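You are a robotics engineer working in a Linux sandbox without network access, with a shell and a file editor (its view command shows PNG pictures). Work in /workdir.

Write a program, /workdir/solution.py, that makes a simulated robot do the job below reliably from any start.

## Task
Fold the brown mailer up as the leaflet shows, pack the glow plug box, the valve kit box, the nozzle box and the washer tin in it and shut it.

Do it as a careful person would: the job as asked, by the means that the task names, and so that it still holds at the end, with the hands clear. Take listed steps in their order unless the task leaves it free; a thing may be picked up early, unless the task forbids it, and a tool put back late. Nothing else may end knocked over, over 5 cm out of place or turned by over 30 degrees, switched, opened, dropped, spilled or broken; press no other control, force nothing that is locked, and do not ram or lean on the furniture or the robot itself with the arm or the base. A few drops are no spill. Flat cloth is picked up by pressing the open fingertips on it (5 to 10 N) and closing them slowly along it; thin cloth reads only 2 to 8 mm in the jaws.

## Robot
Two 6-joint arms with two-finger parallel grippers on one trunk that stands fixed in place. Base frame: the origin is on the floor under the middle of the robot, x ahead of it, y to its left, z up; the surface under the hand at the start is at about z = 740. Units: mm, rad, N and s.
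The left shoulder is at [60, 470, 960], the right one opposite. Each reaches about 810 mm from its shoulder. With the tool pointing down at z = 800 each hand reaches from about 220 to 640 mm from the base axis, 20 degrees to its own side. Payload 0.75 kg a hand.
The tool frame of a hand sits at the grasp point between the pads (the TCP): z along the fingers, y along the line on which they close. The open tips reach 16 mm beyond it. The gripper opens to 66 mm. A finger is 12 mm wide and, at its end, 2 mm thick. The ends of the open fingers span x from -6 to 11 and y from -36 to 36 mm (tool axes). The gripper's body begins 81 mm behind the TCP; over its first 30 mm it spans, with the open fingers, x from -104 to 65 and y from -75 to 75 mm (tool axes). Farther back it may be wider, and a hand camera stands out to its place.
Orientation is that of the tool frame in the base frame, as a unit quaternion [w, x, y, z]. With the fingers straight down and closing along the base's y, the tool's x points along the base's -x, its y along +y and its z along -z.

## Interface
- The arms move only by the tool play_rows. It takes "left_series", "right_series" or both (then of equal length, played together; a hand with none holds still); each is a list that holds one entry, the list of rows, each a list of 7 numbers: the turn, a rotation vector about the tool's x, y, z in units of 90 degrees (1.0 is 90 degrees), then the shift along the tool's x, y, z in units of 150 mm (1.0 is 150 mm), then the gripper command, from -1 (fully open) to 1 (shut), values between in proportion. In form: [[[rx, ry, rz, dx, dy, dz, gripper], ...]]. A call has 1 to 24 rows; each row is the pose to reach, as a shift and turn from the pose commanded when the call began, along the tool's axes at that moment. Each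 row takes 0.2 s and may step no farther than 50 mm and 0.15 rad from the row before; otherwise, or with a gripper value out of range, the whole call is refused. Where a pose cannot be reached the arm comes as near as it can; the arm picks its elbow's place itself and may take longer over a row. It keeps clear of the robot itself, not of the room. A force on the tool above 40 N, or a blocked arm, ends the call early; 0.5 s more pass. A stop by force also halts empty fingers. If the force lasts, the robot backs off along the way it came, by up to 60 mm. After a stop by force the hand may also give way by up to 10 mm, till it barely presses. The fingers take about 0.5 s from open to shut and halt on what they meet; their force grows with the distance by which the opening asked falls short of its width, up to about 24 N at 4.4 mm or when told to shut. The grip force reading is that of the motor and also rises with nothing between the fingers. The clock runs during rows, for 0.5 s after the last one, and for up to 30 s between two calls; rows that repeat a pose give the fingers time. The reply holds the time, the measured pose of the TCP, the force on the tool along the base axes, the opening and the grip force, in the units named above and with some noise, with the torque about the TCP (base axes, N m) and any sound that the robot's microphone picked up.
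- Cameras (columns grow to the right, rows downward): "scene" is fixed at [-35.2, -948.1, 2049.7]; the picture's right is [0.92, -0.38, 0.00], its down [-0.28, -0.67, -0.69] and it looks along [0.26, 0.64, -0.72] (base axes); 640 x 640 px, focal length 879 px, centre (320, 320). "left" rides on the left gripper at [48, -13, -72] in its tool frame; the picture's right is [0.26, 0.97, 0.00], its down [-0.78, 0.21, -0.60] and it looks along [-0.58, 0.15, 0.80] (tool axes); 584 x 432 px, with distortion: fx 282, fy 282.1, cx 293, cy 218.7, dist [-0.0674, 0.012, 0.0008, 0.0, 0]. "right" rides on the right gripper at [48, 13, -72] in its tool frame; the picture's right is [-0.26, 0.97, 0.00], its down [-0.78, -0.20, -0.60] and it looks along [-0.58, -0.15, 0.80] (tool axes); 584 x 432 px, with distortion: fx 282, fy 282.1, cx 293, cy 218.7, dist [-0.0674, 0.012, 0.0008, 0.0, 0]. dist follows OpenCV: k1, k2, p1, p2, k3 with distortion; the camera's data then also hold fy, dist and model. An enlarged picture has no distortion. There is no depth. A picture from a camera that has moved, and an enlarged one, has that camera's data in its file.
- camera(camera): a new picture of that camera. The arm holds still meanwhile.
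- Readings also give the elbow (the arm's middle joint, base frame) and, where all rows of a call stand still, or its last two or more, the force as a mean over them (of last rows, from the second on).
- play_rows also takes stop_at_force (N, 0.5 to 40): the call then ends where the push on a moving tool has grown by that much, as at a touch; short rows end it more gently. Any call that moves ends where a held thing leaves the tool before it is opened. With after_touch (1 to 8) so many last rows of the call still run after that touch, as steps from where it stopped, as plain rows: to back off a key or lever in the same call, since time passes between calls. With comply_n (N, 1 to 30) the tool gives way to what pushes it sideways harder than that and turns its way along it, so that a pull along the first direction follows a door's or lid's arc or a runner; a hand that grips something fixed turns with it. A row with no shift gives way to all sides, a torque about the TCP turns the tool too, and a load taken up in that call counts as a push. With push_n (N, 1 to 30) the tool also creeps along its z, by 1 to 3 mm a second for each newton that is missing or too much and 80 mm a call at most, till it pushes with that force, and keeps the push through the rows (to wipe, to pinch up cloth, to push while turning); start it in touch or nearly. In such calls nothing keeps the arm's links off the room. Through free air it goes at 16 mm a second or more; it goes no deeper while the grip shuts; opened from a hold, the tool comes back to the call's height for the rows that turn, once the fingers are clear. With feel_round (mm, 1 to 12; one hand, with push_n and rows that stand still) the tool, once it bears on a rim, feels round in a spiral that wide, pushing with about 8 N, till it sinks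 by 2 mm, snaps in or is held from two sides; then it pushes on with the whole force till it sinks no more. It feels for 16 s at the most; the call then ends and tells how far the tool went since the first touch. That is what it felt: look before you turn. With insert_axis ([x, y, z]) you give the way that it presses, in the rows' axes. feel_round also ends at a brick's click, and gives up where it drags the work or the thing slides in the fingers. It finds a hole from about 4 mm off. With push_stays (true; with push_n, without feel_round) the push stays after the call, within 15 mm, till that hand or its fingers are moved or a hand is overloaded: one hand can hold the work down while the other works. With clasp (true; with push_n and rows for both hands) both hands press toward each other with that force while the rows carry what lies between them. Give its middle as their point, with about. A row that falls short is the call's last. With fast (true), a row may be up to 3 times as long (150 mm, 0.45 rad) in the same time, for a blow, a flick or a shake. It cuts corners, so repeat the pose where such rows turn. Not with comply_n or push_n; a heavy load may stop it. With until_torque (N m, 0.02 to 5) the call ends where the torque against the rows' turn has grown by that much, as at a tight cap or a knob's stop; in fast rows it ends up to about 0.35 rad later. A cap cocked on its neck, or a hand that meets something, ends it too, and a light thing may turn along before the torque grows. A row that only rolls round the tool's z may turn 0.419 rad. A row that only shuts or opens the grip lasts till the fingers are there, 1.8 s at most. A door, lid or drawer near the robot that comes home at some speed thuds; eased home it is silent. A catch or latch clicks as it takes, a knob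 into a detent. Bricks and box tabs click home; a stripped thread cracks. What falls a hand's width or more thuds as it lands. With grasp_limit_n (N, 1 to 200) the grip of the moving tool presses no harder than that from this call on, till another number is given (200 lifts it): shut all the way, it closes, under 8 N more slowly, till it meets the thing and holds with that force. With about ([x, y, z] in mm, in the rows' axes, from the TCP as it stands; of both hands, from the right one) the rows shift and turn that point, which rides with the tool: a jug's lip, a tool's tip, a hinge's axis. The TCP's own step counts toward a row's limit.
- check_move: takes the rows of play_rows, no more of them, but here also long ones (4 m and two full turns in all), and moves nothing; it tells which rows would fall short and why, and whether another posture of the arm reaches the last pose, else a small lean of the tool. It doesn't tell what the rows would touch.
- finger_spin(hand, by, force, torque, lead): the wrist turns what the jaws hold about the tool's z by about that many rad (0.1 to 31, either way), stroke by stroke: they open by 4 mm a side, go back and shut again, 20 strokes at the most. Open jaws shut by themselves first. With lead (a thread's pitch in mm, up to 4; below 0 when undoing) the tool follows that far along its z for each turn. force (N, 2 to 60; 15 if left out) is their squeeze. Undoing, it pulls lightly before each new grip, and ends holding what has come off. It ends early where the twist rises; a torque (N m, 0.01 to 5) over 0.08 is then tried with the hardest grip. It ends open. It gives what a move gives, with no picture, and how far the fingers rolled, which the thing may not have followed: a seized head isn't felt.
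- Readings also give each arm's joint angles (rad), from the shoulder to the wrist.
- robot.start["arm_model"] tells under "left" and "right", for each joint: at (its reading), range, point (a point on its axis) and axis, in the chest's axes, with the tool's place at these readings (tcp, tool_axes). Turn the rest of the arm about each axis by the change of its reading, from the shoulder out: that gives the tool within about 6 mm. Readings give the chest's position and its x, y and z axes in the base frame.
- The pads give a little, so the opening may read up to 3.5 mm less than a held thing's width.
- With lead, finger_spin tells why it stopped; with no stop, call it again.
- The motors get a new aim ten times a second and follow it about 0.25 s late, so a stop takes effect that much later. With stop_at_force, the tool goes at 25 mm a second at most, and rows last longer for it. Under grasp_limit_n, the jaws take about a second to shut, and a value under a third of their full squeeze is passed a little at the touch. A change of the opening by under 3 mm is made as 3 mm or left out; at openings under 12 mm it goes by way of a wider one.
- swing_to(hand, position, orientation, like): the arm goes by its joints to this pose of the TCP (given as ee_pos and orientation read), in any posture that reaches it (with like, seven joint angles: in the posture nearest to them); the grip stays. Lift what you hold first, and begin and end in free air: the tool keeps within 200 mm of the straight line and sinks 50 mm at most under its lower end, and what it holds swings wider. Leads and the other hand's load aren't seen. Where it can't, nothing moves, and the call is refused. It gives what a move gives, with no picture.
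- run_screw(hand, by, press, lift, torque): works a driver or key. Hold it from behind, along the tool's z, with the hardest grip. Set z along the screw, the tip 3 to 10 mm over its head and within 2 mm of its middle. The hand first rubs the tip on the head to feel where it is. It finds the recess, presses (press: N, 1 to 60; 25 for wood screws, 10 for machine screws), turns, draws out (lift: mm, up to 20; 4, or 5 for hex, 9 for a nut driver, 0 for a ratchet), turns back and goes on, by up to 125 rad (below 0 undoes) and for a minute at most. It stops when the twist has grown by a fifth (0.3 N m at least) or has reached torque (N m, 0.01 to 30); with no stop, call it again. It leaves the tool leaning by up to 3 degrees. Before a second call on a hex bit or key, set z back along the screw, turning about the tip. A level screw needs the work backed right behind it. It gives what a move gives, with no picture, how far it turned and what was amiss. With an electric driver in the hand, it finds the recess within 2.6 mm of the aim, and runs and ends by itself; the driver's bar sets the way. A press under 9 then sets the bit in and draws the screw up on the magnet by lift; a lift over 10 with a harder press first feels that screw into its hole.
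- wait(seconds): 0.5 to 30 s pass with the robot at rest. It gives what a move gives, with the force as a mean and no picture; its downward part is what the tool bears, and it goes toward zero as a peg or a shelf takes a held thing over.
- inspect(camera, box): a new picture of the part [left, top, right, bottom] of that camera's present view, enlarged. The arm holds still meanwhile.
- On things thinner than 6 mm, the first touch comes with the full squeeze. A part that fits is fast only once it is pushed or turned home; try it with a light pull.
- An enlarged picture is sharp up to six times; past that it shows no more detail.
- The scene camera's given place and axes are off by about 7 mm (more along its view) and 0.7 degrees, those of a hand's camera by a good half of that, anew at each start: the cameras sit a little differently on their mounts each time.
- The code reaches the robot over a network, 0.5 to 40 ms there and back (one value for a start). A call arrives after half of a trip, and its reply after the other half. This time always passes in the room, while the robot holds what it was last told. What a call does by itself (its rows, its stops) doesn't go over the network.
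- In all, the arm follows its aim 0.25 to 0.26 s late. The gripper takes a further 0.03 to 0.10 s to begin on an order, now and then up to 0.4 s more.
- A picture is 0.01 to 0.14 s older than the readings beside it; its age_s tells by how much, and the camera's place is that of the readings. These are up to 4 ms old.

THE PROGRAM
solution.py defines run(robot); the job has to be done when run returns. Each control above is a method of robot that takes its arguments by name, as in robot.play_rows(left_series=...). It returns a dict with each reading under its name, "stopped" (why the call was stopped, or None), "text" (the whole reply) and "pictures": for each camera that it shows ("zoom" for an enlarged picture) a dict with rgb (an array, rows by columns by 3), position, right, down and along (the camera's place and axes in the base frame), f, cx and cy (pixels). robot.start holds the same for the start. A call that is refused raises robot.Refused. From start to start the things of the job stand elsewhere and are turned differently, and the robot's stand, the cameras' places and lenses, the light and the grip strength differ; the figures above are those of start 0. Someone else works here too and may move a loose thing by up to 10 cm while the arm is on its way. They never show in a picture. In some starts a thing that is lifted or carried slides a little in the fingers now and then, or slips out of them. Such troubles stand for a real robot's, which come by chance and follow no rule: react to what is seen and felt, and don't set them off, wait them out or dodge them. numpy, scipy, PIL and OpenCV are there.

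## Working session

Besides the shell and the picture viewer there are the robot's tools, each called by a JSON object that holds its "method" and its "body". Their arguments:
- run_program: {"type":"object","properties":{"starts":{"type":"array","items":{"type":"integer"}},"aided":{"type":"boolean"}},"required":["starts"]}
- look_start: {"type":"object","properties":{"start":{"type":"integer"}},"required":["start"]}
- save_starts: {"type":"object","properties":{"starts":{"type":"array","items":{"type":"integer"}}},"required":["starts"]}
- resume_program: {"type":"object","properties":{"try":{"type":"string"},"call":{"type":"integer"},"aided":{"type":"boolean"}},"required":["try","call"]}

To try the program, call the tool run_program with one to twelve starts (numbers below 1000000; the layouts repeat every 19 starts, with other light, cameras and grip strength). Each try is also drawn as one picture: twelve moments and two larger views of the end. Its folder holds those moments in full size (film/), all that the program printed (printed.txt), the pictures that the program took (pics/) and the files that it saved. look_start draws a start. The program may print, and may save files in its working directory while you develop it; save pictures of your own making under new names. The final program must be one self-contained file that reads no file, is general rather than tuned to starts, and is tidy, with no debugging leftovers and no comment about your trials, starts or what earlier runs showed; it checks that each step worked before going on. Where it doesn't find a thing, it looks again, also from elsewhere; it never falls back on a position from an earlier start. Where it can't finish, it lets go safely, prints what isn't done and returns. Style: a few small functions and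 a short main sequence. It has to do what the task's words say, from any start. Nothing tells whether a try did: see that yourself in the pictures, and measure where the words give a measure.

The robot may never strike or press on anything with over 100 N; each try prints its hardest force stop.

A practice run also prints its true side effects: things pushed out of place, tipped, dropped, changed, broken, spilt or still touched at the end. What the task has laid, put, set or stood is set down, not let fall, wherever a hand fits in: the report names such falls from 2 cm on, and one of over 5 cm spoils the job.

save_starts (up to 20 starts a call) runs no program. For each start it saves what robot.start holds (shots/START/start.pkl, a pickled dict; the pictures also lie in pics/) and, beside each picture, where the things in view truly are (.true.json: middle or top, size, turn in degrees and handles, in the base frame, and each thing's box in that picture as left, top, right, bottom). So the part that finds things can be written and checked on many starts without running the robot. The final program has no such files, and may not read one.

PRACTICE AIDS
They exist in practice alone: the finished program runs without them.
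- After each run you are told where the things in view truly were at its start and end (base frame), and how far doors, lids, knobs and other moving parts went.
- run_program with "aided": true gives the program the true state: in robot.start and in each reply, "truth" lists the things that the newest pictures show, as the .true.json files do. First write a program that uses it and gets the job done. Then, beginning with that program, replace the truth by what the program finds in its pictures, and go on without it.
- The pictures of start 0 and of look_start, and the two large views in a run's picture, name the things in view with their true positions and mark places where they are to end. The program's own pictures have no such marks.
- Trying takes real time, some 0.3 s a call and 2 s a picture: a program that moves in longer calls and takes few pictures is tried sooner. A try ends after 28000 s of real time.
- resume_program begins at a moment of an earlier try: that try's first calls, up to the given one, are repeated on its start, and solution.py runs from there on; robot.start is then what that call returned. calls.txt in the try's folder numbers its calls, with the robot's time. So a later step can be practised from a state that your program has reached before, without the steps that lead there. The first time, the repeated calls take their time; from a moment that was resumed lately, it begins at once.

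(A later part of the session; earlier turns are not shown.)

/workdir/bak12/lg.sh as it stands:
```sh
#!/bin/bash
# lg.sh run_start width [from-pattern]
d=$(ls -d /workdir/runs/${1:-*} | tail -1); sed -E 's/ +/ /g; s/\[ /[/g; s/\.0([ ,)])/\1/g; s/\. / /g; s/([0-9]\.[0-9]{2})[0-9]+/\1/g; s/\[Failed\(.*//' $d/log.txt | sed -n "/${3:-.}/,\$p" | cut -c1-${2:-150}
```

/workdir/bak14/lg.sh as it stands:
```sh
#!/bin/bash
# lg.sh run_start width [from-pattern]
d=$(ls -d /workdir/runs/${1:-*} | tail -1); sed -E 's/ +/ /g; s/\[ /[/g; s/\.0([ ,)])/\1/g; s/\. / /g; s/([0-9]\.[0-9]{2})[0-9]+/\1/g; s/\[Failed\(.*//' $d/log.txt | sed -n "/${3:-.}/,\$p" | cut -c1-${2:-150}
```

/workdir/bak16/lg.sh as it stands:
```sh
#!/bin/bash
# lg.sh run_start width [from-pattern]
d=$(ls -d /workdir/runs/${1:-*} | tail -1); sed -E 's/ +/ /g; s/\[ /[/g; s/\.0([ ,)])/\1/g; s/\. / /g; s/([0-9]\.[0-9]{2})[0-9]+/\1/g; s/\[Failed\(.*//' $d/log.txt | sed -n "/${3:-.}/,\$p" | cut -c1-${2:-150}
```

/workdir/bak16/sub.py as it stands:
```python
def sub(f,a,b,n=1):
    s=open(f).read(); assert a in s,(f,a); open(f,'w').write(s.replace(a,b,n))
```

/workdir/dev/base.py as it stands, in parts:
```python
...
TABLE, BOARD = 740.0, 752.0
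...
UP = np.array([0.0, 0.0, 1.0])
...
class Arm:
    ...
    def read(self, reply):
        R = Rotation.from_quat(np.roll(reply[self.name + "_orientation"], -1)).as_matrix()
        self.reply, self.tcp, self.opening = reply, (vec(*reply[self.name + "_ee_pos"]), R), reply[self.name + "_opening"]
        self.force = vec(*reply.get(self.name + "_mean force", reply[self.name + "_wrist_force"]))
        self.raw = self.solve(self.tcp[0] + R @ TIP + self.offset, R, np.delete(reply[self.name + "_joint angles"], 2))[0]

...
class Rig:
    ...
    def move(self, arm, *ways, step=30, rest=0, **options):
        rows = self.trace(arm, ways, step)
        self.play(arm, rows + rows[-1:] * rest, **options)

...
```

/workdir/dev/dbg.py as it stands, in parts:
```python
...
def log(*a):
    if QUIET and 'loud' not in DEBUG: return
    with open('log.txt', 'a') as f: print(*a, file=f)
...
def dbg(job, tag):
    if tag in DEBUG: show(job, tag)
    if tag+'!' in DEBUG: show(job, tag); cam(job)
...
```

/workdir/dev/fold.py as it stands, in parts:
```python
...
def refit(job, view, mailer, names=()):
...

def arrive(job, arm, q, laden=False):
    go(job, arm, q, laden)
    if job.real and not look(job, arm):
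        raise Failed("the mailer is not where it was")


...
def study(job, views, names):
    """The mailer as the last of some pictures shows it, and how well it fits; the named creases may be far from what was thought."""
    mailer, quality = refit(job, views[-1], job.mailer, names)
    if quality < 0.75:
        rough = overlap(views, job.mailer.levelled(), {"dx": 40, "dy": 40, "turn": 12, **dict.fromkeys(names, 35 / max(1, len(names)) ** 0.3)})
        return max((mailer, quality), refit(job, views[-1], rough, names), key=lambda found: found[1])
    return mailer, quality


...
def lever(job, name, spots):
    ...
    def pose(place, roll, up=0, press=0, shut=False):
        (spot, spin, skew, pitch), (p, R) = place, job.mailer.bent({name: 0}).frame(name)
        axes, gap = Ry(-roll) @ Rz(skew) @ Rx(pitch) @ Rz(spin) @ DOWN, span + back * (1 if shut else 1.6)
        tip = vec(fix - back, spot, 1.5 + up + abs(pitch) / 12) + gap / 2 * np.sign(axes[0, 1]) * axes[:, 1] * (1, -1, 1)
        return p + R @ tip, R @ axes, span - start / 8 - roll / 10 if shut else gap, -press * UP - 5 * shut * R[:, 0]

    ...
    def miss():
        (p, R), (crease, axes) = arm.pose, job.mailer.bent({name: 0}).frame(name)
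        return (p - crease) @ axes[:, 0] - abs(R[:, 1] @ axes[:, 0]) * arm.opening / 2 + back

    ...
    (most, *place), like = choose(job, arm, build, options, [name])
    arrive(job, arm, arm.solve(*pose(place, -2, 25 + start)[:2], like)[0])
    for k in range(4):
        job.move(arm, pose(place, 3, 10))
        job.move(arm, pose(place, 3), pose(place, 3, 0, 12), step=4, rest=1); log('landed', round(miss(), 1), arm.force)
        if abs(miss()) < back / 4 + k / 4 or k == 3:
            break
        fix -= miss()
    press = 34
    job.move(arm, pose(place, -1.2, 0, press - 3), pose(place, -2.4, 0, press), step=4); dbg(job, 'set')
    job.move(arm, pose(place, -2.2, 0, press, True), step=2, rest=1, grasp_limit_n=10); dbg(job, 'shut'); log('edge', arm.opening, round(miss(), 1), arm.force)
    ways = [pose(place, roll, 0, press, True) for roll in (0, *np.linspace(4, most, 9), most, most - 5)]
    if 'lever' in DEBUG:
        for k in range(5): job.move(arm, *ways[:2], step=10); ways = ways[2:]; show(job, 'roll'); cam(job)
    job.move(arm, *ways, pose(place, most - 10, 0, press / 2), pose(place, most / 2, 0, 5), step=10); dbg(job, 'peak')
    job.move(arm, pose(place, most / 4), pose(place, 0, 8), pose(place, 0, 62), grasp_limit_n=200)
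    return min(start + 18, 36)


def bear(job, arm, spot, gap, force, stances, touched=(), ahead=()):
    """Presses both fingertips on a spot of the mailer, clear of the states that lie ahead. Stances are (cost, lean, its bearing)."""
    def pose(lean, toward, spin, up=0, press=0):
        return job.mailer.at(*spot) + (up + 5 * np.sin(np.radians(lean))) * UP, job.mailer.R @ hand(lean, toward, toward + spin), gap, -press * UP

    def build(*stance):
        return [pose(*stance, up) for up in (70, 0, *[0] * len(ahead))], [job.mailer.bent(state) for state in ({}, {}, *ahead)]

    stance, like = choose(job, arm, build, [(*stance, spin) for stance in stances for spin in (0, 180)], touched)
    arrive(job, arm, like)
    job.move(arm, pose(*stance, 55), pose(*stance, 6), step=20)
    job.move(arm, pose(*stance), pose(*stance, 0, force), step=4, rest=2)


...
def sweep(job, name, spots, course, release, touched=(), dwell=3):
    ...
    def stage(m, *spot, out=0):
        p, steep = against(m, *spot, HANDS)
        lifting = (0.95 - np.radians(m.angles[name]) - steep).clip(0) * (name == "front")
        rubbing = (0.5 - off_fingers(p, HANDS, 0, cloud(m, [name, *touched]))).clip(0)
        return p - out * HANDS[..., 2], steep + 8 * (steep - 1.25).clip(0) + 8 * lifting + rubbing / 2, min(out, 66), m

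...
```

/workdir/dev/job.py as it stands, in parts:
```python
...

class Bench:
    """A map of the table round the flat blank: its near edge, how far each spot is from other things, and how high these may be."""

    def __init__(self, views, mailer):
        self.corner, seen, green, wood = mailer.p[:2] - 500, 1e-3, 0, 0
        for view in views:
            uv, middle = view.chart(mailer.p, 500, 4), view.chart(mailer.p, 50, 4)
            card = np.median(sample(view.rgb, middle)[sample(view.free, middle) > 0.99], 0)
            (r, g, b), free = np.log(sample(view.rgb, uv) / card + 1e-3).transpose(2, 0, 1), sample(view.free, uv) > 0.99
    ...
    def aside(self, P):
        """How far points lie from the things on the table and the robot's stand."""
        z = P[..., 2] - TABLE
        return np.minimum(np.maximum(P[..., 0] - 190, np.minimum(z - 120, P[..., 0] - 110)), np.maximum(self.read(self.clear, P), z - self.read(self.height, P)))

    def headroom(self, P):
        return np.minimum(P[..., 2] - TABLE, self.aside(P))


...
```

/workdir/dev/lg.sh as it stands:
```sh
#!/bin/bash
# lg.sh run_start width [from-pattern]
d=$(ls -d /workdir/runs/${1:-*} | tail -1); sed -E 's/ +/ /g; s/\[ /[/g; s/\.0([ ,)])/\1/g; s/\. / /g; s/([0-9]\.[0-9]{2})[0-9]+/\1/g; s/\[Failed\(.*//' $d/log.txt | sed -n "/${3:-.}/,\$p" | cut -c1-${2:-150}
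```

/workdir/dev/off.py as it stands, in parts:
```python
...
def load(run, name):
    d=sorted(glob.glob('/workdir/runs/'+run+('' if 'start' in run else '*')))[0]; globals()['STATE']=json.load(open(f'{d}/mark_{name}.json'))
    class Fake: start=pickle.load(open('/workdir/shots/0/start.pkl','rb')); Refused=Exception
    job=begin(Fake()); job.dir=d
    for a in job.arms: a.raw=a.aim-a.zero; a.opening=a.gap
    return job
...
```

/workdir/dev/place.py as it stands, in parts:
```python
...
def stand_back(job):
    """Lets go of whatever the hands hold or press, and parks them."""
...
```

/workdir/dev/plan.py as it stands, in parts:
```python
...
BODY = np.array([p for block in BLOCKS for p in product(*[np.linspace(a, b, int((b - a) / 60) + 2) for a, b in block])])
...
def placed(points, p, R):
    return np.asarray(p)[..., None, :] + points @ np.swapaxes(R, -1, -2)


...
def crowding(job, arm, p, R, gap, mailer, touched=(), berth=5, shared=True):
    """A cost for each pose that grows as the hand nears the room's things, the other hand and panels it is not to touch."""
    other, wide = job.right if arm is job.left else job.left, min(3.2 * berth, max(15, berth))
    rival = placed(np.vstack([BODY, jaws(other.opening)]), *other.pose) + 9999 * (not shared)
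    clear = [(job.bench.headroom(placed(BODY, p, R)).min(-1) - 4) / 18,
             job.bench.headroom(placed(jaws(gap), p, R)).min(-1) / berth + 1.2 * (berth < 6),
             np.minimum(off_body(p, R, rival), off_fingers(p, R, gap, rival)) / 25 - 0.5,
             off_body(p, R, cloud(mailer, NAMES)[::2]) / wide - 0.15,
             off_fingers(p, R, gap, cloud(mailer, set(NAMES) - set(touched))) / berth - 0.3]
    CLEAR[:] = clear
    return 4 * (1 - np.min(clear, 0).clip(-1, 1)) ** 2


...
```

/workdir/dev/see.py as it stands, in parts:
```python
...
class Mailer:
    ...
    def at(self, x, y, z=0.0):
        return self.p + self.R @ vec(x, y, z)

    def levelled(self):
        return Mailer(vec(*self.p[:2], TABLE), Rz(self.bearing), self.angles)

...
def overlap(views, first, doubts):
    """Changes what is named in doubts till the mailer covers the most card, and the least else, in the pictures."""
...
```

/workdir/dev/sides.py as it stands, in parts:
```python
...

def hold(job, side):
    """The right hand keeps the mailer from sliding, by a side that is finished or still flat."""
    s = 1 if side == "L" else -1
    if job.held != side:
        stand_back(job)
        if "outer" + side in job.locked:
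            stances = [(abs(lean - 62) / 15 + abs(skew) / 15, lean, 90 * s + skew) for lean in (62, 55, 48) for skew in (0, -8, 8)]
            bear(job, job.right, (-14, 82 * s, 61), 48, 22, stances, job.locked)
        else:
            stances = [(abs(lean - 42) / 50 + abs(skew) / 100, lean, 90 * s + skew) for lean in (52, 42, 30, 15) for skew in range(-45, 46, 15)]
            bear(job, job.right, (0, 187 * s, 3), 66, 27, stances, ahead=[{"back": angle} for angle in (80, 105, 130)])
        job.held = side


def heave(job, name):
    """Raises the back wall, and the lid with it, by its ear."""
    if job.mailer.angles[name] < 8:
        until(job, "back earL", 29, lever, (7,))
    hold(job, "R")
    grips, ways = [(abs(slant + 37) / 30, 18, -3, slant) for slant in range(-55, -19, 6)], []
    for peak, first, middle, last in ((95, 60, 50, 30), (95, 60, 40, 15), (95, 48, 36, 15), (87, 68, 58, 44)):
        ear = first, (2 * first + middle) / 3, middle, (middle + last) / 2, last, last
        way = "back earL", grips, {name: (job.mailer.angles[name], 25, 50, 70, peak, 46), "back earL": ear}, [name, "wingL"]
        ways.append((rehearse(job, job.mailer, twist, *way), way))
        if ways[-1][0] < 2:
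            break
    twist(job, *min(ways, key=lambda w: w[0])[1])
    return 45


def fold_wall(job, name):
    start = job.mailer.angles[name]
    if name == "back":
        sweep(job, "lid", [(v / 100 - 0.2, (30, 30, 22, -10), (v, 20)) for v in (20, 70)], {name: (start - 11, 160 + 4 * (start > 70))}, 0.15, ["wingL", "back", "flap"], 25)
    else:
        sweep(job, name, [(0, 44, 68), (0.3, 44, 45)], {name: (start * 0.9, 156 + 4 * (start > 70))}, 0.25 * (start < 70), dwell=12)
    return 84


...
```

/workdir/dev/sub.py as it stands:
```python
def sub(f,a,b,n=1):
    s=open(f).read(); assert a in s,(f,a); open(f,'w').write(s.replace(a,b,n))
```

{"method": "resume_program", "body": {"try": "096_start53", "call": 68, "aided": true}}

```text
start 53: the program ran to its end; ended at 127 s after 21 calls; force stops 0; side effects: none; picture: runs/103_start53/film.png
truly, at the start (base frame, mm): brown mailer middle [375.0, 359.0, 741.0], turned -67.0 degrees; glow plug box middle [571.0, 43.0, 762.0], turned -77.0 degrees; brown mailer inside top [379.0, 360.0, 743.0], turned -67.0 degrees; valve kit box middle [502.0, 61.0, 761.0], turned -77.0 degrees; nozzle box middle [387.0, 49.0, 762.0], turned -83.0 degrees; washer tin middle [450.0, -21.0, 761.0], turned -80.0 degrees; brown mailer back wall middle [451.0, 392.0, 741.0], turned to -0.0 degrees (shut 90.0, open 0.0); brown mailer lid middle [526.0, 424.0, 741.0], turned to -0.0 degrees (shut 90.0, open 0.0); brown mailer left back ear middle [405.0, 495.0, 741.0], turned to 0.0 degrees (shut 90.0, open 0.0); brown mailer left lid wing middle [486.0, 519.0, 741.0], turned to 0.0 degrees (shut 90.0, open 0.0); brown mailer left outer wall middle [326.0, 471.0, 741.0], turned to -0.0 degrees (shut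 90.0, open 0.0); brown mailer right back ear middle [495.0, 287.0, 741.0], turned to 0.0 degrees (shut 90.0, open 0.0); brown mailer right lid wing middle [568.0, 329.0, 741.0], turned to 0.0 degrees (shut 90.0, open 0.0); brown mailer front wall middle [299.0, 326.0, 741.0], turned to 0.0 degrees (shut 90.0, open 0.0); brown mailer right outer wall middle [424.0, 246.0, 741.0], turned to -0.0 degrees (shut 90.0, open 0.0); brown mailer left wall top middle [314.0, 501.0, 741.0], turned to 0.0 degrees (shut 90.0, open 0.0)
truly, at the end (base frame, mm): brown mailer middle [376.0, 351.0, 741.0], turned -67.0 degrees; glow plug box middle [571.0, 43.0, 762.0], turned -77.0 degrees; brown mailer inside top [380.0, 352.0, 743.0], turned -67.0 degrees; valve kit box middle [502.0, 61.0, 761.0], turned -77.0 degrees; nozzle box middle [387.0, 49.0, 762.0], turned -83.0 degrees; washer tin middle [450.0, -21.0, 761.0], turned -80.0 degrees; brown mailer front wall middle [302.0, 320.0, 753.0], turned to 23.8 degrees (shut 90.0, open 0.0); brown mailer right front ear middle [347.0, 215.0, 753.0], turned to 0.0 degrees (shut 90.0, open 0.0); brown mailer left front ear middle [260.0, 425.0, 753.0], turned to 0.0 degrees (shut 90.0, open 0.0); brown mailer right outer wall middle [423.0, 237.0, 742.0], turned to 0.4 degrees (shut 90.0, open 0.0); brown mailer left outer wall middle [329.0, 464.0, 742.0], turned to 0.4 degrees (shut 90.0, open 0.0); brown mailer right wall top middle [436.0, 208.0, 742.0], turned to 0.0 degrees (shut 90.0, open 0.0); brown mailer back wall middle [453.0, 382.0, 742.0], turned to 0.0 degrees (shut 90.0, open 0.0); brown mailer left wall top middle [317.0, 494.0, 742.0], turned to -0.0 degrees (shut 90.0, open 0.0); brown mailer right inner wall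 middle [448.0, 178.0, 742.0], turned to 0.0 degrees (shut 90.0, open 0.0); brown mailer left back ear middle [409.0, 484.0, 753.0], turned to 28.1 degrees (shut 90.0, open 0.0)
truly, parts that move: brown mailer back wall turns from 90 (shut) to 0 (open) degrees: -0 at the start, -0 to -0 on the way, 0 at the end; brown mailer lid turns from 90 (shut) to 0 (open) degrees: -0 at the start, -0 to 0.2 on the way, 0.2 at the end; brown mailer left back ear turns from 90 (shut) to 0 (open) degrees: 0 at the start, 0 to 28.1 on the way, 28.1 at the end; brown mailer left lid wing turns from 90 (shut) to 0 (open) degrees: 0 at the start, 0 to 0.1 on the way, 0.1 at the end; brown mailer left outer wall turns from 90 (shut) to 0 (open) degrees: -0 at the start, -0 to 0.4 on the way, 0.4 at the end; brown mailer right back ear turns from 90 (shut) to 0 (open) degrees: 0 at the start, 0 to 0 on the way, 0 at the end; brown mailer right lid wing turns from 90 (shut) to 0 (open) degrees: 0 at the start, 0 to 0 on the way, 0 at the end; brown mailer front wall turns from 90 (shut) to 0 (open) degrees: 0 at the start, 0 to 53.4 on the way, 23.8 at the end
```

```bash
cd /workdir/dev; ./lg.sh '*' 200 look
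```

```text
look 0.97 63 [-0.1 -5 2.4] 0.2
landed 0.7 [-4 2.6 13.8]
set 111.7 tips [-49.7 -39.6 3.3] [-115.5 -40 0.6] err [-0.7 0.2 0.3] F [2.2 -3.4 19.3] pred [9.3 -12.2 25.8] op 65.9 0.1
shut 112.7 tips [-50.8 -40 2.9] [-112 -40.1 0.6] err [-1 -0.1 -0 ] F [-8.9 3.8 21.6] pred [-11.3 6.8 31.5] op 61.3 6.4
edge 61.3 1.8 [-9.6 0 21.6]
 #76 FW=7
roll 114.1 tips [-50.5 -39.8 3 ] [-111.4 -39.7 6.9] err [-0.6 0.3 -0.2] F [-10.7 7.3 29.2] pred [-15.4 11.7 41.9] op 61 8.9
 #78 FW=18
roll 115.1 tips [-50 -39.5 3.2] [-108.6 -39.3 18.3] err [0.1 0.6 -0.7] F [-11.7 6.7 30.6] pred [-16.7 11.1 41.4] op 60.5 7.0
 #80 FW=31
roll 116.6 tips [-49.7 -39.2 3.2] [-103.3 -38.9 29.6] err [0.6 0.9 -0.9] F [-12.4 8.6 31.9] pred [-17.9 10.7 41.3] op 59.7 9.1
 #82 FW=42
roll 117.8 tips [-49.6 -39 3.2] [-96.1 -38.6 38.8] err [0.8 1.2 -1.6] F [-13.9 9.2 32.6] pred [-19.1 10.4 41.6] op 58.6 10.0
 #84 FW=53
roll 119.3 tips [-49.5 -38.8 2.9] [-87.4 -37.9 46 ] err [0.8 1.7 -2.7] F [-13.3 8.8 33.8] pred [-20.3 10.3 42.2] op 57.5 10.9
 #86 FW=24
peak 121.7 tips [-49.9 -39.8 3.8] [-109 -39.7 31.5] err [-0.5 0.3 0.7] F [4.3 -2.7 -0.4] pred [12.5 -10.8 -2.3] op 65.3 0.1
@87
go [0 0.] 0 9
look 0.98 250 [1.9 0.4 -0.8] -0.1
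gauge front 22 0.6 23.8
```

```bash
cd /workdir/dev; python3 - <<'EOF'
from sub import sub
s = open('fold.py').read()
a, b = s.index('    press = 34'), s.index('    job.move(arm, pose(place, most / 4)')
s = s[:a] + '''    press = 28 - np.clip(arm.force[2] - 12, -4, 10)
    job.move(arm, pose(place, -1.2, 0, press - 3), pose(place, -2.4, 0, press), step=4); dbg(job, 'set')
    job.move(arm, pose(place, -2.2, 0, press, True), step=2, rest=1, grasp_limit_n=10); dbg(job, 'shut'); log('edge', arm.opening, round(miss(), 1), arm.force)
    for rolls in np.split(np.linspace(0, most, 14), (2, 5, 8, 11)):
        job.move(arm, *[pose(place, roll, 0, press, True) for roll in rolls], step=10); dbg(job, 'roll')
        press = np.clip(press + 31 - np.linalg.norm(arm.force), 15, 44)
    log('rolled', arm.opening, round(press), arm.force)
    job.move(arm, pose(place, most - 5, 0, press * 0.8, True), pose(place, most - 10, 0, press / 2), pose(place, most / 2, 0, 5), step=10); dbg(job, 'peak')
''' + s[b:]
open('fold.py', 'w').write(s)
sub('fold.py', "-press * UP - 5 * shut * R[:, 0]", "-press * UP")
sub('fold.py', "(0.95 - np.radians", "(1.4 - np.radians")
sub('fold.py', '''    job.move(arm, pose(*stance), pose(*stance, 0, force), step=4, rest=2)
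''', '''    job.move(arm, pose(*stance), pose(*stance, 0, min(force, 20)), step=4, rest=2); log('bear', arm.force)
    for _ in range(3):
        if np.linalg.norm(arm.force) < force - 2 - 9 * (force < 20):
            job.move(arm, pose(*stance, 0, min(60, force - arm.load[2] - np.linalg.norm(arm.force))), rest=2); log('bear', arm.load, arm.force)
''')
EOF
grep -n "job.held\|\.held" *.py | grep -v "^e1\|^m[0-9]\|^t[0-9]" | head -20; ./lg.sh 096_start61 170 'mark s8' | head -40
```

```text
dbg.py:81:    job = JOBS[0] = Job.__new__(Job); job.robot, job.heard, job.arms, job.locked, job.costs, job.things, job.vacated, job.held = spy, '', [], [], [], [Thing(*r) for r in THINGS], [], None
job.py:16:        self.things, self.vacated, self.held = [Thing(*row) for row in THINGS], [], None
place.py:116:    job.held = None
sides.py:16:    if job.held != side:
sides.py:24:        job.held = side
== mark s8 554 1403.8
here [393.7 175.5 740 ] 170 0.14 [0.6 0.4] 
choose 0.64 [33, -3, 45, 1]
@554
go [0.2 -0 ] 0.3 21
look 0.54 71 [1.9 -1.3 -0.7] 0.1
gripped 2.0
 #560 RLW=15 x=345 y=164 yaw=145
 #561 RLW=22 x=281 y=189 yaw=105
 #562 RLW=58 y=196 yaw=102
 #564 RLW=16
choose 0.41 [15, 0, 1]
@565
go [0.4 -0 ] 0.4 34
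look 0.08 27 [1.1 2 0.4] 0.1
FAILED the mailer is not where it was
@568
go [0.2 -0 ] 0.2 25
@572
go [0.2 -0 ] 1.7 32
@575
go [0 0.] 0 15
look 0.14 16 [-1 1.7 -0.1] -0.1
look 0.21 46 [93.7 -23.5 -0.6] -9.8
gauge lid 22 4 -0.1
gauge wingL 113 1.6 91.1
gauge wingR 83 6 15.7
@577
go [0 0.] 0 18
look 0.14 43 [-4.8 1.1 0 ] -0.3
look 0.37 64 [108 -31.2 -0.2] -11.2
gauge lid 36 0.9 -0.1
gauge wingL 103 6 91.1
gauge wingR 77 6 15.7
@579
go [0 0.] 0 18
look 0.26 72 [-2.9 -0.1 0.1] -0.3
look 0.05 14 [118.5 -32.4 0 ] -1.3
gauge lid 0 0.8 -0.1
gauge wingL 93 5.9 91.1
```

```bash
cd /workdir/dev; ./lg.sh 096_start61 150 'mark s7' | grep -v "^go\|^@\|^way\|^there\|^thread" | sed -n '1,/mark s8/p' | grep -E "x=|y=|yaw|TXT|choose|FAIL|mark" | tail -32; sed -n '535,556p' ../runs/096_start61/calls.txt | cut -c1-140
```

```text
== mark s7 430 1061.8
choose 0.29 [34, 0, 0, 1]
 #442 x=405 y=266 yaw=-38
 #443 x=434 y=231 yaw=-82
 #444 x=431 y=195 yaw=234
 #445 x=401 y=175 yaw=191
 #446 x=381 yaw=169
choose 2.5 [62, 98, 0]
choose 4.02 [50, -4, -90, 0, 8]
choose 1.64 [50, -4, -90, 0, 8]
choose 1.66 [50, -4, -90, 0, 8]
choose 0 [37, -8, -8, 1]
 #525 LWT=95 LIW=85 RIW=48 ROW=38 x=384 z=744 tilt=2
choose 0.94 [-11, -20, 0, 1]
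choose 0.4 [-15, 6, -1]
 TXT 548 1390.5 ['stopped in row 6 (left hand): the held thing left the tool; the commanded pose is now the measured one'] stopped in row 6 (left hand
 TXT 550 1395.6 ['heard: click, click'] None
 #550 RIW=100 RWT=80 y=172
== mark s8 554 1403.8
535 1360.5 s play_rows
536 1362.6 s play_rows
537 1364.7 s play_rows
538 1366.9 s play_rows
539 1367.6 s play_rows
540 1369.3 s play_rows
541 1372.0 s play_rows
542 1373.6 s play_rows
543 1377.8 s play_rows
544 1377.8 s camera
545 1379.2 s play_rows
546 1384.6 s play_rows
547 1388.4 s play_rows
548 1390.5 s play_rows
549 1391.2 s swing_to
550 1395.6 s play_rows
551 1400.0 s play_rows
552 1401.1 s play_rows
553 1402.6 s play_rows
554 1403.8 s play_rows
555 1409.3 s play_rows
556 1409.3 s camera
```

```bash
cd /workdir/dev; sed -n '50,275p' see.py
```

```text
class Mailer:
    """The place and axes of the mailer's base and the angle of each crease."""

    def __init__(self, p, R, angles=None):
        self.p, self.R, self.angles = p, R, dict(angles or dict.fromkeys(NAMES, 0.0))

    @property
    def bearing(self):
        return np.degrees(np.arctan2(self.R[1, 0], self.R[0, 0]))

    def at(self, x, y, z=0.0):
        return self.p + self.R @ vec(x, y, z)

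    def levelled(self):
        return Mailer(vec(*self.p[:2], TABLE), Rz(self.bearing), self.angles)

    def bent(self, changes):
        """The mailer with other angles at some creases, and shifted or turned by the changes dx, dy and turn."""
        angles = {**self.angles, **changes}
        return Mailer(self.p + vec(angles.pop("dx", 0), angles.pop("dy", 0), 0), Rz(angles.pop("turn", 0)) @ self.R, angles)

    def frames(self):
        """For each panel the turn and shift that take it from the flat blank into the room."""
        found = {"base": (self.R, self.at(0, 0))}
        folds = turn([cross(way, UP) * np.radians(self.angles[name]) for name, (_, _, way, _) in PANELS.items()])
        for E, (name, (parent, crease, _, _)) in zip(folds[1:], list(PANELS.items())[1:]):
            R, t = found[parent]
            found[name] = (R @ E, t + R @ (crease - E @ crease))
        return np.array([f[0] for f in found.values()]), np.array([f[1] for f in found.values()])

    def frame(self, name):
        """A panel's point on its crease and its axes: away from the crease, along it, and out of the inner face."""
        parent, at, way, _ = PANELS[name]
        R, t = (a[NAMES.index(name)] for a in self.frames())
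        return R @ at + t, R @ np.c_[way, cross(UP, way), UP]

    def rim(self, eye):
        """The outline points on the faces turned to the eye, their outward directions and the faces' normals."""
        R, t = (a[RIM_PANEL] for a in self.frames())
        P, normal = np.einsum("nij,nj->ni", R, RIM) + t, R[:, :, 2]
        normal = normal * np.sign(((eye - P) * normal).sum(1))[:, None]
        return P + 1.5 * normal, np.einsum("nij,nj->ni", R, RIM_OUT), normal

    def meets(self, eye, P):
        """How far along the lines of sight through P the first panel lies (1 is at P)."""
        first = np.full(len(P), np.inf)
        for R, t, (_, _, _, outline) in zip(*self.frames(), PANELS.values()):
            e, d = (eye - t) @ R, (P - eye) @ R
            f = (1.5 + 1.5 * np.sign(e[2]) - e[2]) / (d[:, 2] + 1e-9)
            hit, side = (e + f[:, None] * d)[:, None, :2] - outline, np.roll(outline, -1, 0) - outline
            inside = (side[:, 0] * hit[..., 1] - side[:, 1] * hit[..., 0] > 0).all(1) & (f > 0)
            first = np.where(inside, np.minimum(first, f), first)
        return first


class View:
    """A picture and the place it was taken from."""

    def __init__(self, picture, pose=None):
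        self.picture = picture
        axes = Rotation.from_matrix(np.c_[picture["right"], picture["down"], picture["along"]]).as_matrix()
        self.p, self.R = pose or (vec(*picture["position"]), axes)
        self.rgb = cv2.GaussianBlur(picture["rgb"].astype("f4"), (0, 0), 0.7) + 8
        self.red = np.clip(np.log(self.rgb[..., 0] / self.rgb[..., 1]), -0.2, 0.25)
        glare = np.clip((self.rgb[..., 0] - 245) / 12, 0, 1) * np.clip((255 - self.rgb[..., 2]) / 25, 0, 1)
        self.red = np.where(glare > 0, np.maximum(self.red, 0.2 * glare), self.red).astype("f4")
        self.free = np.ones(self.red.shape, "f4")

    def project(self, P, pose=None):
        p, R = pose or (self.p, self.R)
        c, C = self.picture, (P - p) @ R
        x, y = C[..., 0] / np.maximum(C[..., 2], 1), C[..., 1] / np.maximum(C[..., 2], 1)
        k1, k2, p1, p2, k3 = c.get("dist", np.zeros(5))
        r = np.minimum(x * x + y * y, 3)
        f = 1 + r * (k1 + r * (k2 + r * k3))
        x, y = x * f + 2 * p1 * x * y + p2 * (r + 2 * x * x), y * f + p1 * (r + 2 * y * y) + 2 * p2 * x * y
        return np.stack([c["cx"] + c["f"] * x - 0.5, c["cy"] + c.get("fy", c["f"]) * y - 0.5], -1)

    def hide_fingers(self, p, R, opening, *held):
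        for corners in [(FINGER + vec(0, opening / 2, 0)) * (1, s, 1) for s in (1, -1)] + list(held):
            hull = cv2.convexHull(self.project(p + corners @ R.T).clip(-3000, 3000).astype("i4"))
            cv2.fillConvexPoly(self.free, hull, 0)
        self.free = cv2.erode(self.free, np.ones((17, 17)))

    def chart(self, middle, half, cell, z=TABLE):
        """The pixels that show a square of the level plane z; rows run along x and columns along y."""
        g = np.arange(-half, half, cell)
        return self.project(np.stack(np.broadcast_arrays(middle[0] + g[:, None], middle[1] + g, z), -1))


def sample(image, uv):
    uv = np.asarray(uv, "f4").reshape(len(uv), -1, 2)
    return cv2.remap(image, uv[..., 0], uv[..., 1], cv2.INTER_LINEAR)


def largest(mask):
    labels = ndimage.label(mask)[0]
    return labels == 1 + np.bincount(labels.ravel(), minlength=2)[1:].argmax()


def visible(view, mailer, among=slice(None)):
    """Which outline points can be seen, and which of them stand against something else than card."""
    P, out, normal = (a[among] for a in mailer.rim(view.p))
    ray = (P - view.p) / np.linalg.norm(P - view.p, axis=1)[:, None]
    slant = -(ray * normal).sum(1)
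    seen = (sample(view.free, view.project(P))[:, 0] > 0.99) & (mailer.meets(view.p, P) > 0.985) & (slant > 0.15)
    behind = mailer.meets(view.p, P + out * (4 / np.maximum(slant, 0.4))[:, None])
    return seen & (behind > 1.04), np.isinf(behind)


def edges(view, mailer, reach):
    """Searches across the outline for the picture's edge: its pixels, their normals and how clear it is."""
    seen, clear = visible(view, mailer)
    index = np.flatnonzero(seen & (clear | (reach <= 4)))
    P, out, normal = (a[index] for a in mailer.rim(view.p))
    if len(index) < 5:
        return index, P[:, :2], P[:, :2], np.zeros(len(index))
    uv = view.project(P)
    t = view.project(P + cross(out, normal)) - uv
    n = t[:, ::-1] * (1, -1) / np.linalg.norm(t, axis=1)[:, None]
    n *= np.sign((n * (view.project(P + out) - uv)).sum(1))[:, None]
    s = np.arange(-reach - 3.5, reach + 3.6, 0.5)
    line = uv[:, None] + s[:, None] * n[:, None]
    rgb, red, free, s = sample(view.rgb, line), sample(view.red, line), sample(view.free, line), s[7:-7]
    a, b = rgb[:, 5:-9], rgb[:, 9:-5]
    step = np.linalg.norm(a - b, axis=2) / (np.linalg.norm(rgb[:, 2:-12] + rgb[:, 12:-2], axis=2) + 100) * 2
    gate = np.where(clear[index, None], np.clip((red[:, :-14] - red[:, 14:]) / 0.2, 0, 1), 0.6)
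    score = step * gate * free[:, :-14] * free[:, 14:] * (1 - 0.3 * (s / reach) ** 2)
    i, k = np.arange(len(index)), score.argmax(1).clip(1, len(s) - 2)
    bend = np.minimum(step[i, k - 1] - 2 * step[i, k] + step[i, k + 1], -1e-6)
    shift = s[k] + np.clip(0.25 * (step[i, k - 1] - step[i, k + 1]) / bend, -0.3, 0.3)
    return index, uv + shift[:, None] * n, n, np.clip(score[i, k] / 0.06 - 0.6, 0, 1)


def settle(misses, x, weight, noise):
    """A robust Gauss-Newton step on parameters of unit spread; gives them, the misses that remain and the spread that does."""
    e = misses(x)
    J = np.stack([(misses(x + d) - e) / 1e-3 for d in np.eye(len(x)) * 1e-3], 1)
    for _ in range(4):
        w = weight / (1 + (e / noise) ** 2) ** 2 / (2 * noise) ** 2
        doubt = np.linalg.inv(J.T @ (J * w[:, None]) + np.eye(len(x)))
        d = -doubt @ (J.T @ (w * e) + x)
        x, e = x + d, e + J @ d
    return x, e, np.sqrt(np.diag(doubt))


def fit(view, first, doubts, reaches, spread):
    """Moves the mailer and the creases named in doubts (degrees) till the outline lies on the picture's edges."""
    spread = np.r_[spread, list(doubts.values())]
    x = np.zeros(len(spread))

    def model(x):
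        x = x * spread
        angles = {**first.angles, **{name: first.angles[name] + d for name, d in zip(doubts, x[6:])}}
        return Mailer(first.p + x[:3], turn(x[3:6]) @ first.R, angles)

    for reach in reaches:
        index, uv, n, weight = edges(view, model(x), reach)
        x, e, doubt = settle(lambda x: ((view.project(model(x).rim(view.p)[0][index]) - uv) * n).sum(1), x, weight, max(reach / 4, 0.6))
    view.matched = (index, (weight > 0.3) & (np.abs(e) < 1.5))
    mailer = model(x)
    mailer.doubts = dict(zip(doubts, (doubt * spread)[6:]))
    return mailer, view.matched[1].sum() / max(len(index), 30)


def fit_lens(arm, pictures):
    """Finds how the camera truly sits on the hand from the outline of the open fingers."""
    view = View({**pictures[0], "rgb": np.max([p["rgb"] for p in pictures], 0)})
    lines = (((-5, 0, 0), (10, 0, 0), 0.15, 0.85), ((5, 2.4, 0), (0.21, 0.4, -1), 2, 30), ((-5, 0, 0), (-0.35, 0.09, -1), 2, 30))
    P, along = np.array([[(vec(*p) + vec(0, arm.opening / 2, 0) + k * vec(*d)) * (1, s, 1), vec(*d) * (1, s, 1)]
                         for s in (1, -1) for p, d, a, b in lines for k in np.linspace(a, b, 9)]).transpose(1, 0, 2)
    lens, found = lambda x: (arm.mount[0] + arm.mount[1] @ x[:3] * 4, turn(x[3:] * 0.005) @ arm.mount[1]), []
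    for x in vec(*product((0, -1.5, 1.5), (0, -1.5, 1.5), (0, -2, 2), [0], [0], [0])):
        for reach in (25, 15, 8, 4, 3, 2):
            uv = view.project(P, lens(x))
            n = (view.project(P + along / 10, lens(x)) - uv)[:, ::-1] * (1, -1)
            n *= (np.sign((n * (uv - uv.reshape(2, -1, 2).mean(1).repeat(27, 0))).sum(1)) / np.linalg.norm(n, axis=1))[:, None]
            s = np.arange(-reach - 1, reach + 1.1, 0.25)
            light = sample(view.rgb, uv[:, None] + s[:, None] * n[:, None]).max(2)
            rise = light[:, 8:] - light[:, :-8]
            uv = uv + s[4:-4][rise.argmax(1), None] * n
            x, e, _ = settle(lambda x: ((view.project(P, lens(x)) - uv) * n).sum(1), x, rise.max(1) > 15, max(reach / 4, 0.4))
        found.append(((1 / (1 + e * e)).mean(), lens(x)))
    share, arm.lens = max(found + [(0.6, arm.lens)], key=lambda f: f[0]); LAST[:] = [share]


def search(view, mailer, middle, half, turns):
    """Where the mailer's flat parts match the red-to-green steps of the table's plane best."""
    uv = view.chart(middle, half + 300, 4, TABLE + 3)
    chart, known = sample(view.red, uv), sample(view.free, uv)
    chart = cv2.GaussianBlur((np.where(np.abs(chart) > 0.249, 0.1, chart) * known).astype("f4"), (0, 0), 1.2)
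    level, sky, best = Mailer(np.zeros(3), np.eye(3), mailer.angles), vec(0, 0, 1e5), (-np.inf,)
    P, out, _ = level.rim(sky)
    lone = np.isinf(level.meets(sky, P + 7 * out)) & (P[:, 2] < 6)
    for angle in turns:
        pattern = np.zeros((151, 151), "f4")
        for sign in (1, -1):
            np.add.at(pattern, tuple(np.round(((P - sign * 7 * out)[lone] @ Rz(angle).T)[:, :2] / 4 + 75).astype(int).T), sign)
        match = cv2.matchTemplate(chart, pattern, cv2.TM_CCORR)
        i, j = np.unravel_index(match.argmax(), match.shape)
        best = max(best, (match[i, j], middle[0] - half + 4 * i, middle[1] - half + 4 * j, angle))
    return Mailer(vec(*best[1:3], TABLE), Rz(best[3]), mailer.angles)


def overlap(views, first, doubts):
    """Changes what is named in doubts till the mailer covers the most card, and the least else, in the pictures."""
    def model(x):
        return first.bent({name: np.clip(first.angles[name] + d, 0, 125) if name in NAMES else d for name, d in zip(doubts, x * spread)})

    def worth(x):
        corners, total = [np.insert(panel[3], 2, 1.5, 1) @ R.T + t for panel, R, t in zip(PANELS.values(), *model(x).frames())], 0
        for view, card in zip(views, cards):
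            mask = np.zeros(card.shape, "u1")
            for part in np.split(view.project(np.vstack(corners)), np.cumsum([len(c) for c in corners[:-1]])):
                cv2.fillConvexPoly(mask, ((part - 1) * 16 / 3).clip(-1e5, 1e5).astype("i4"), 1, shift=4)
            total += (card * mask).sum()
        return total - 25 * x @ x

    cards = [cv2.resize(((view.red - 0.08) / 0.05).clip(-1, 1) * view.free, None, fx=1 / 3, fy=1 / 3, interpolation=cv2.INTER_AREA) for view in views]
    spread, chance = vec(*doubts.values()), np.random.default_rng(0)
    x, scatter = np.zeros(len(doubts)), np.eye(len(doubts))
    for _ in range(16):
        best = np.array(sorted(chance.multivariate_normal(x, scatter, 70), key=worth)[-10:])
        x, scatter = best.mean(0), 0.45 * scatter + 0.055 * (best - x).T @ (best - x)
    return model(x)
```

```bash
cd /workdir/dev; python3 - <<'EOF'
from sub import sub
sub('fold.py', '''    job.move(arm, pose(*stance), pose(*stance, 0, min(force, 20)), step=4, rest=2); log('bear', arm.force)
    for _ in range(3):
        if np.linalg.norm(arm.force) < force - 2 - 9 * (force < 20):
            job.move(arm, pose(*stance, 0, min(60, force - arm.load[2] - np.linalg.norm(arm.force))), rest=2); log('bear', arm.load, arm.force)
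''', '''    job.move(arm, pose(*stance), pose(*stance, 0, force), step=4, rest=2)
''')
s = open('sides.py').read()
a, b = s.index('def hold('), s.index('def heave(')
s = s[:a] + '''def hold(job, side):
    """The right hand keeps the mailer from sliding, by a side that is finished or still flat. If it is there already, its press is checked."""
    arm, s, finished = job.right, 1 if side == "L" else -1, "outer" + side in job.locked
    spot, force = ((-14, 82 * s, 61), 23) if finished else ((0, 187 * s, 3), 31)
    if job.held != side or np.linalg.norm(arm.pose[0] - job.mailer.at(*spot)) > 30:
        stand_back(job)
        if finished:
            bear(job, arm, spot, 48, 20, [(abs(lean - 62) / 15 + abs(skew) / 15, lean, 90 * s + skew) for lean in (62, 55, 48) for skew in (0, -8, 8)], job.locked)
        else:
            stances = [(abs(lean - 42) / 50 + abs(skew) / 100, lean, 90 * s + skew) for lean in (52, 42, 30, 15) for skew in range(-45, 46, 15)]
            bear(job, arm, spot, 66, 25, stances, ahead=[{"back": angle} for angle in (80, 105, 130)])
        job.held = side
    for _ in range(3 * job.real):
        lack = force - np.linalg.norm(arm.force)
        if lack > 3:
            job.move(arm, (None, None, None, arm.load - lack * UP), rest=2); log('hold', round(lack), arm.load[2].round(), arm.force, job.mailer.R.T @ (arm.pose[0] - job.mailer.at(*spot)))


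''' + s[b:]
open('sides.py', 'w').write(s)
sub('sides.py', '(30, 30, 22, -10)', '(32, 27, 16, -10)')
sub('sides.py', '[(0, 44, 68), (0.3, 44, 45)]', '[((68 - v) / 70, (44, 44, 37, 37, 40), v) for v in (68, 45)]')
sub('fold.py', '''def arrive(job, arm, q, laden=False):
''', '''def arrive(job, arm, q, laden=False):
    if job.held:
        hold(job, job.held)
''')
sub('fold.py', '''    mailer, quality = refit(job, views[-1], job.mailer, names)
    if quality < 0.75:
        rough = overlap(views, job.mailer.levelled(), {"dx": 40, "dy": 40, "turn": 12, **dict.fromkeys(names, 35 / max(1, len(names)) ** 0.3)})
        return max((mailer, quality), refit(job, views[-1], rough, names), key=lambda found: found[1])
    return mailer, quality
''', '''    best = refit(job, views[-1], job.mailer, names)
    for enough, doubts in ((0.75, {"dx": 40, "dy": 40, "turn": 12, **dict.fromkeys(names, 35 / max(1, len(names)) ** 0.3)}), (0.55, {"dx": 70, "dy": 70, "turn": 45})):
        if best[1] < enough:
            best = max(best, refit(job, views[-1], overlap(views, job.mailer.levelled(), doubts), names), key=lambda found: found[1])
    return best
''')
sub('job.py', '''        z = P[..., 2] - TABLE
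        return np.minimum(np.maximum(P[..., 0] - 190, np.minimum(z - 120, P[..., 0] - 110)), np.maximum(self.read(self.clear, P), z - self.read(self.height, P)))
''', '''        return np.minimum(off_stand(P), np.maximum(self.read(self.clear, P), P[..., 2] - TABLE - self.read(self.height, P)))
''')
sub('job.py', '''class Bench:''', '''def off_stand(P):
    return np.maximum(P[..., 0] - 190, np.minimum(P[..., 2] - TABLE - 120, P[..., 0] - 110))


class Bench:''')
sub('plan.py', '''    clear = [(job.bench.headroom(placed(BODY, p, R)).min(-1) - 4) / 18,''', '''    body = placed(BODY, p, R)
    clear = [(np.minimum(job.bench.headroom(body), off_stand(body - arm.offset)).min(-1) - 4) / 18,''')
EOF
grep -n "make_room\|stand_back" *.py | grep -v "^e1\|^m[0-9]\|^t[0-9]\|^s[0-9]"; ./lg.sh 096_start58 230 | grep -B6 -A14 "would meet" | head -60
```

```text
job.py:60:def make_room(job, arm):
lid.py:84:    make_room(job, job.arm)
main.py:24:                stand_back(job)
main.py:44:        stand_back(job)
pack.py:13:    make_room(job, arm)
pack.py:86:    make_room(job, arm)
pack.py:136:    stand_back(job)
place.py:95:    stand_back(job)
place.py:114:def stand_back(job):
sides.py:18:        stand_back(job)
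way [420 114 740.] -11 25 0.0
there 0.1 2.28 [0.7 0.5 0.3 5.5 3.1 0.1 0.6 2.9] 
choose 0.63 [42, -105, 0]
@246
go [0 0.] 0 26
look 0.82 161 [1.8 2.3 -0 ] 1.2
 TXT 251 670.5 ["right hand out of reach, approached as far as the arm can: row 6 (row 6: the arm would meet the robot's body; short by 15 mm and 0.03 rad)"] None
FAILED the right hand was stopped (out of reach)
 TXT 253 672.3 ["right hand out of reach, approached as far as the arm can: row 1 (row 1: the arm would meet the robot's body; short by 19 mm and 0.01 rad)"] None
 TXT 254 673 ["right hand out of reach, approached as far as the arm can: row 1 (row 1: the arm would meet the robot's body; short by 19 mm and 0 rad)"] None
 TXT 255 673.7 ["right hand out of reach, approached as far as the arm can: row 1 (row 1: the arm would meet the robot's body; short by 17 mm and 0 rad)"] None
@255
go [0.2 -0 ] 1 35
@258
go [0 0.] 0 25
look 0.74 197 [-4 3 -1.3] -0.8
look 0.74 196 [-4.1 3 -1.1] -0.8
gauge front 77 0.5 78.1
gauge back 82 4 80.9
gauge lid -1 0.7 0.7
gauge back earL 26 5.3 -1.6
gauge innerL 14 1.7 20.8
@261
go [0 0.] 0 19
look 0.65 176 [0.5 -1.5 0.2] 0.3
--
way [420 108 740.] -31 5 0.0
there 0.2 2.80 [0.9 0.9 0.3 0.3 3.3 0.1 1 1.4] 
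choose 0.64 [42, -105, 0]
@265
go [0 0.] 0 26
look 0.79 173 [3.9 1.3 0.7] 0.4
 TXT 270 743.4 ["right hand out of reach, approached as far as the arm can: row 5 (row 5: the arm would meet the robot's body; short by 5 mm and 0.01 rad)"] None
FAILED the right hand was stopped (out of reach)
 TXT 272 745.3 ["right hand out of reach, approached as far as the arm can: row 1 (row 1: the arm would meet the robot's body; short by 19 mm and 0.01 rad)"] None
 TXT 273 746 ["right hand out of reach, approached as far as the arm can: row 1 (row 1: the arm would meet the robot's body; short by 18 mm and 0 rad)"] None
 TXT 274 746.7 ["right hand out of reach, approached as far as the arm can: row 1 (row 1: the arm would meet the robot's body; short by 18 mm and 0 rad)"] None
@274
go [0.2 -0 ] 0.9 35
@277
go [0 0.] 0 15
look 0.88 197 [-2.1 -0.5 -0.4] 0.1
gauge front 76 0.5 78.1
gauge back 80 0.6 80.9
gauge lid 1 0.7 0.7
gauge innerL 21 2 20.8
here [446.8 119.5 740 ] -35 2.54 [0.6 1.4 0.4 0.4 3 0 1.3 1.4] 
@279
go [0 0.] 0 15
way [420 120 740.] -20 15 0.0
there 0.2 2.54 [0.7 0.7 0.4 5 3.1 0.1 0.8 3.3] 
--
way [444 150 740.] -20 15 0.0
there 0.2 2.54 [0.7 0.8 0.6] 
choose 0.58 [42, -120, 0]
@281
go [0 0.] 0 26
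look 0.84 126 [1.1 2 0.8] 0.0
 TXT 286 800.9 ["right hand out of reach, approached as far as the arm can: row 4 (row 4: the arm would meet the robot's body; short by 5 mm and 0.01 rad)"] None
FAILED the right hand was stopped (out of reach)
```

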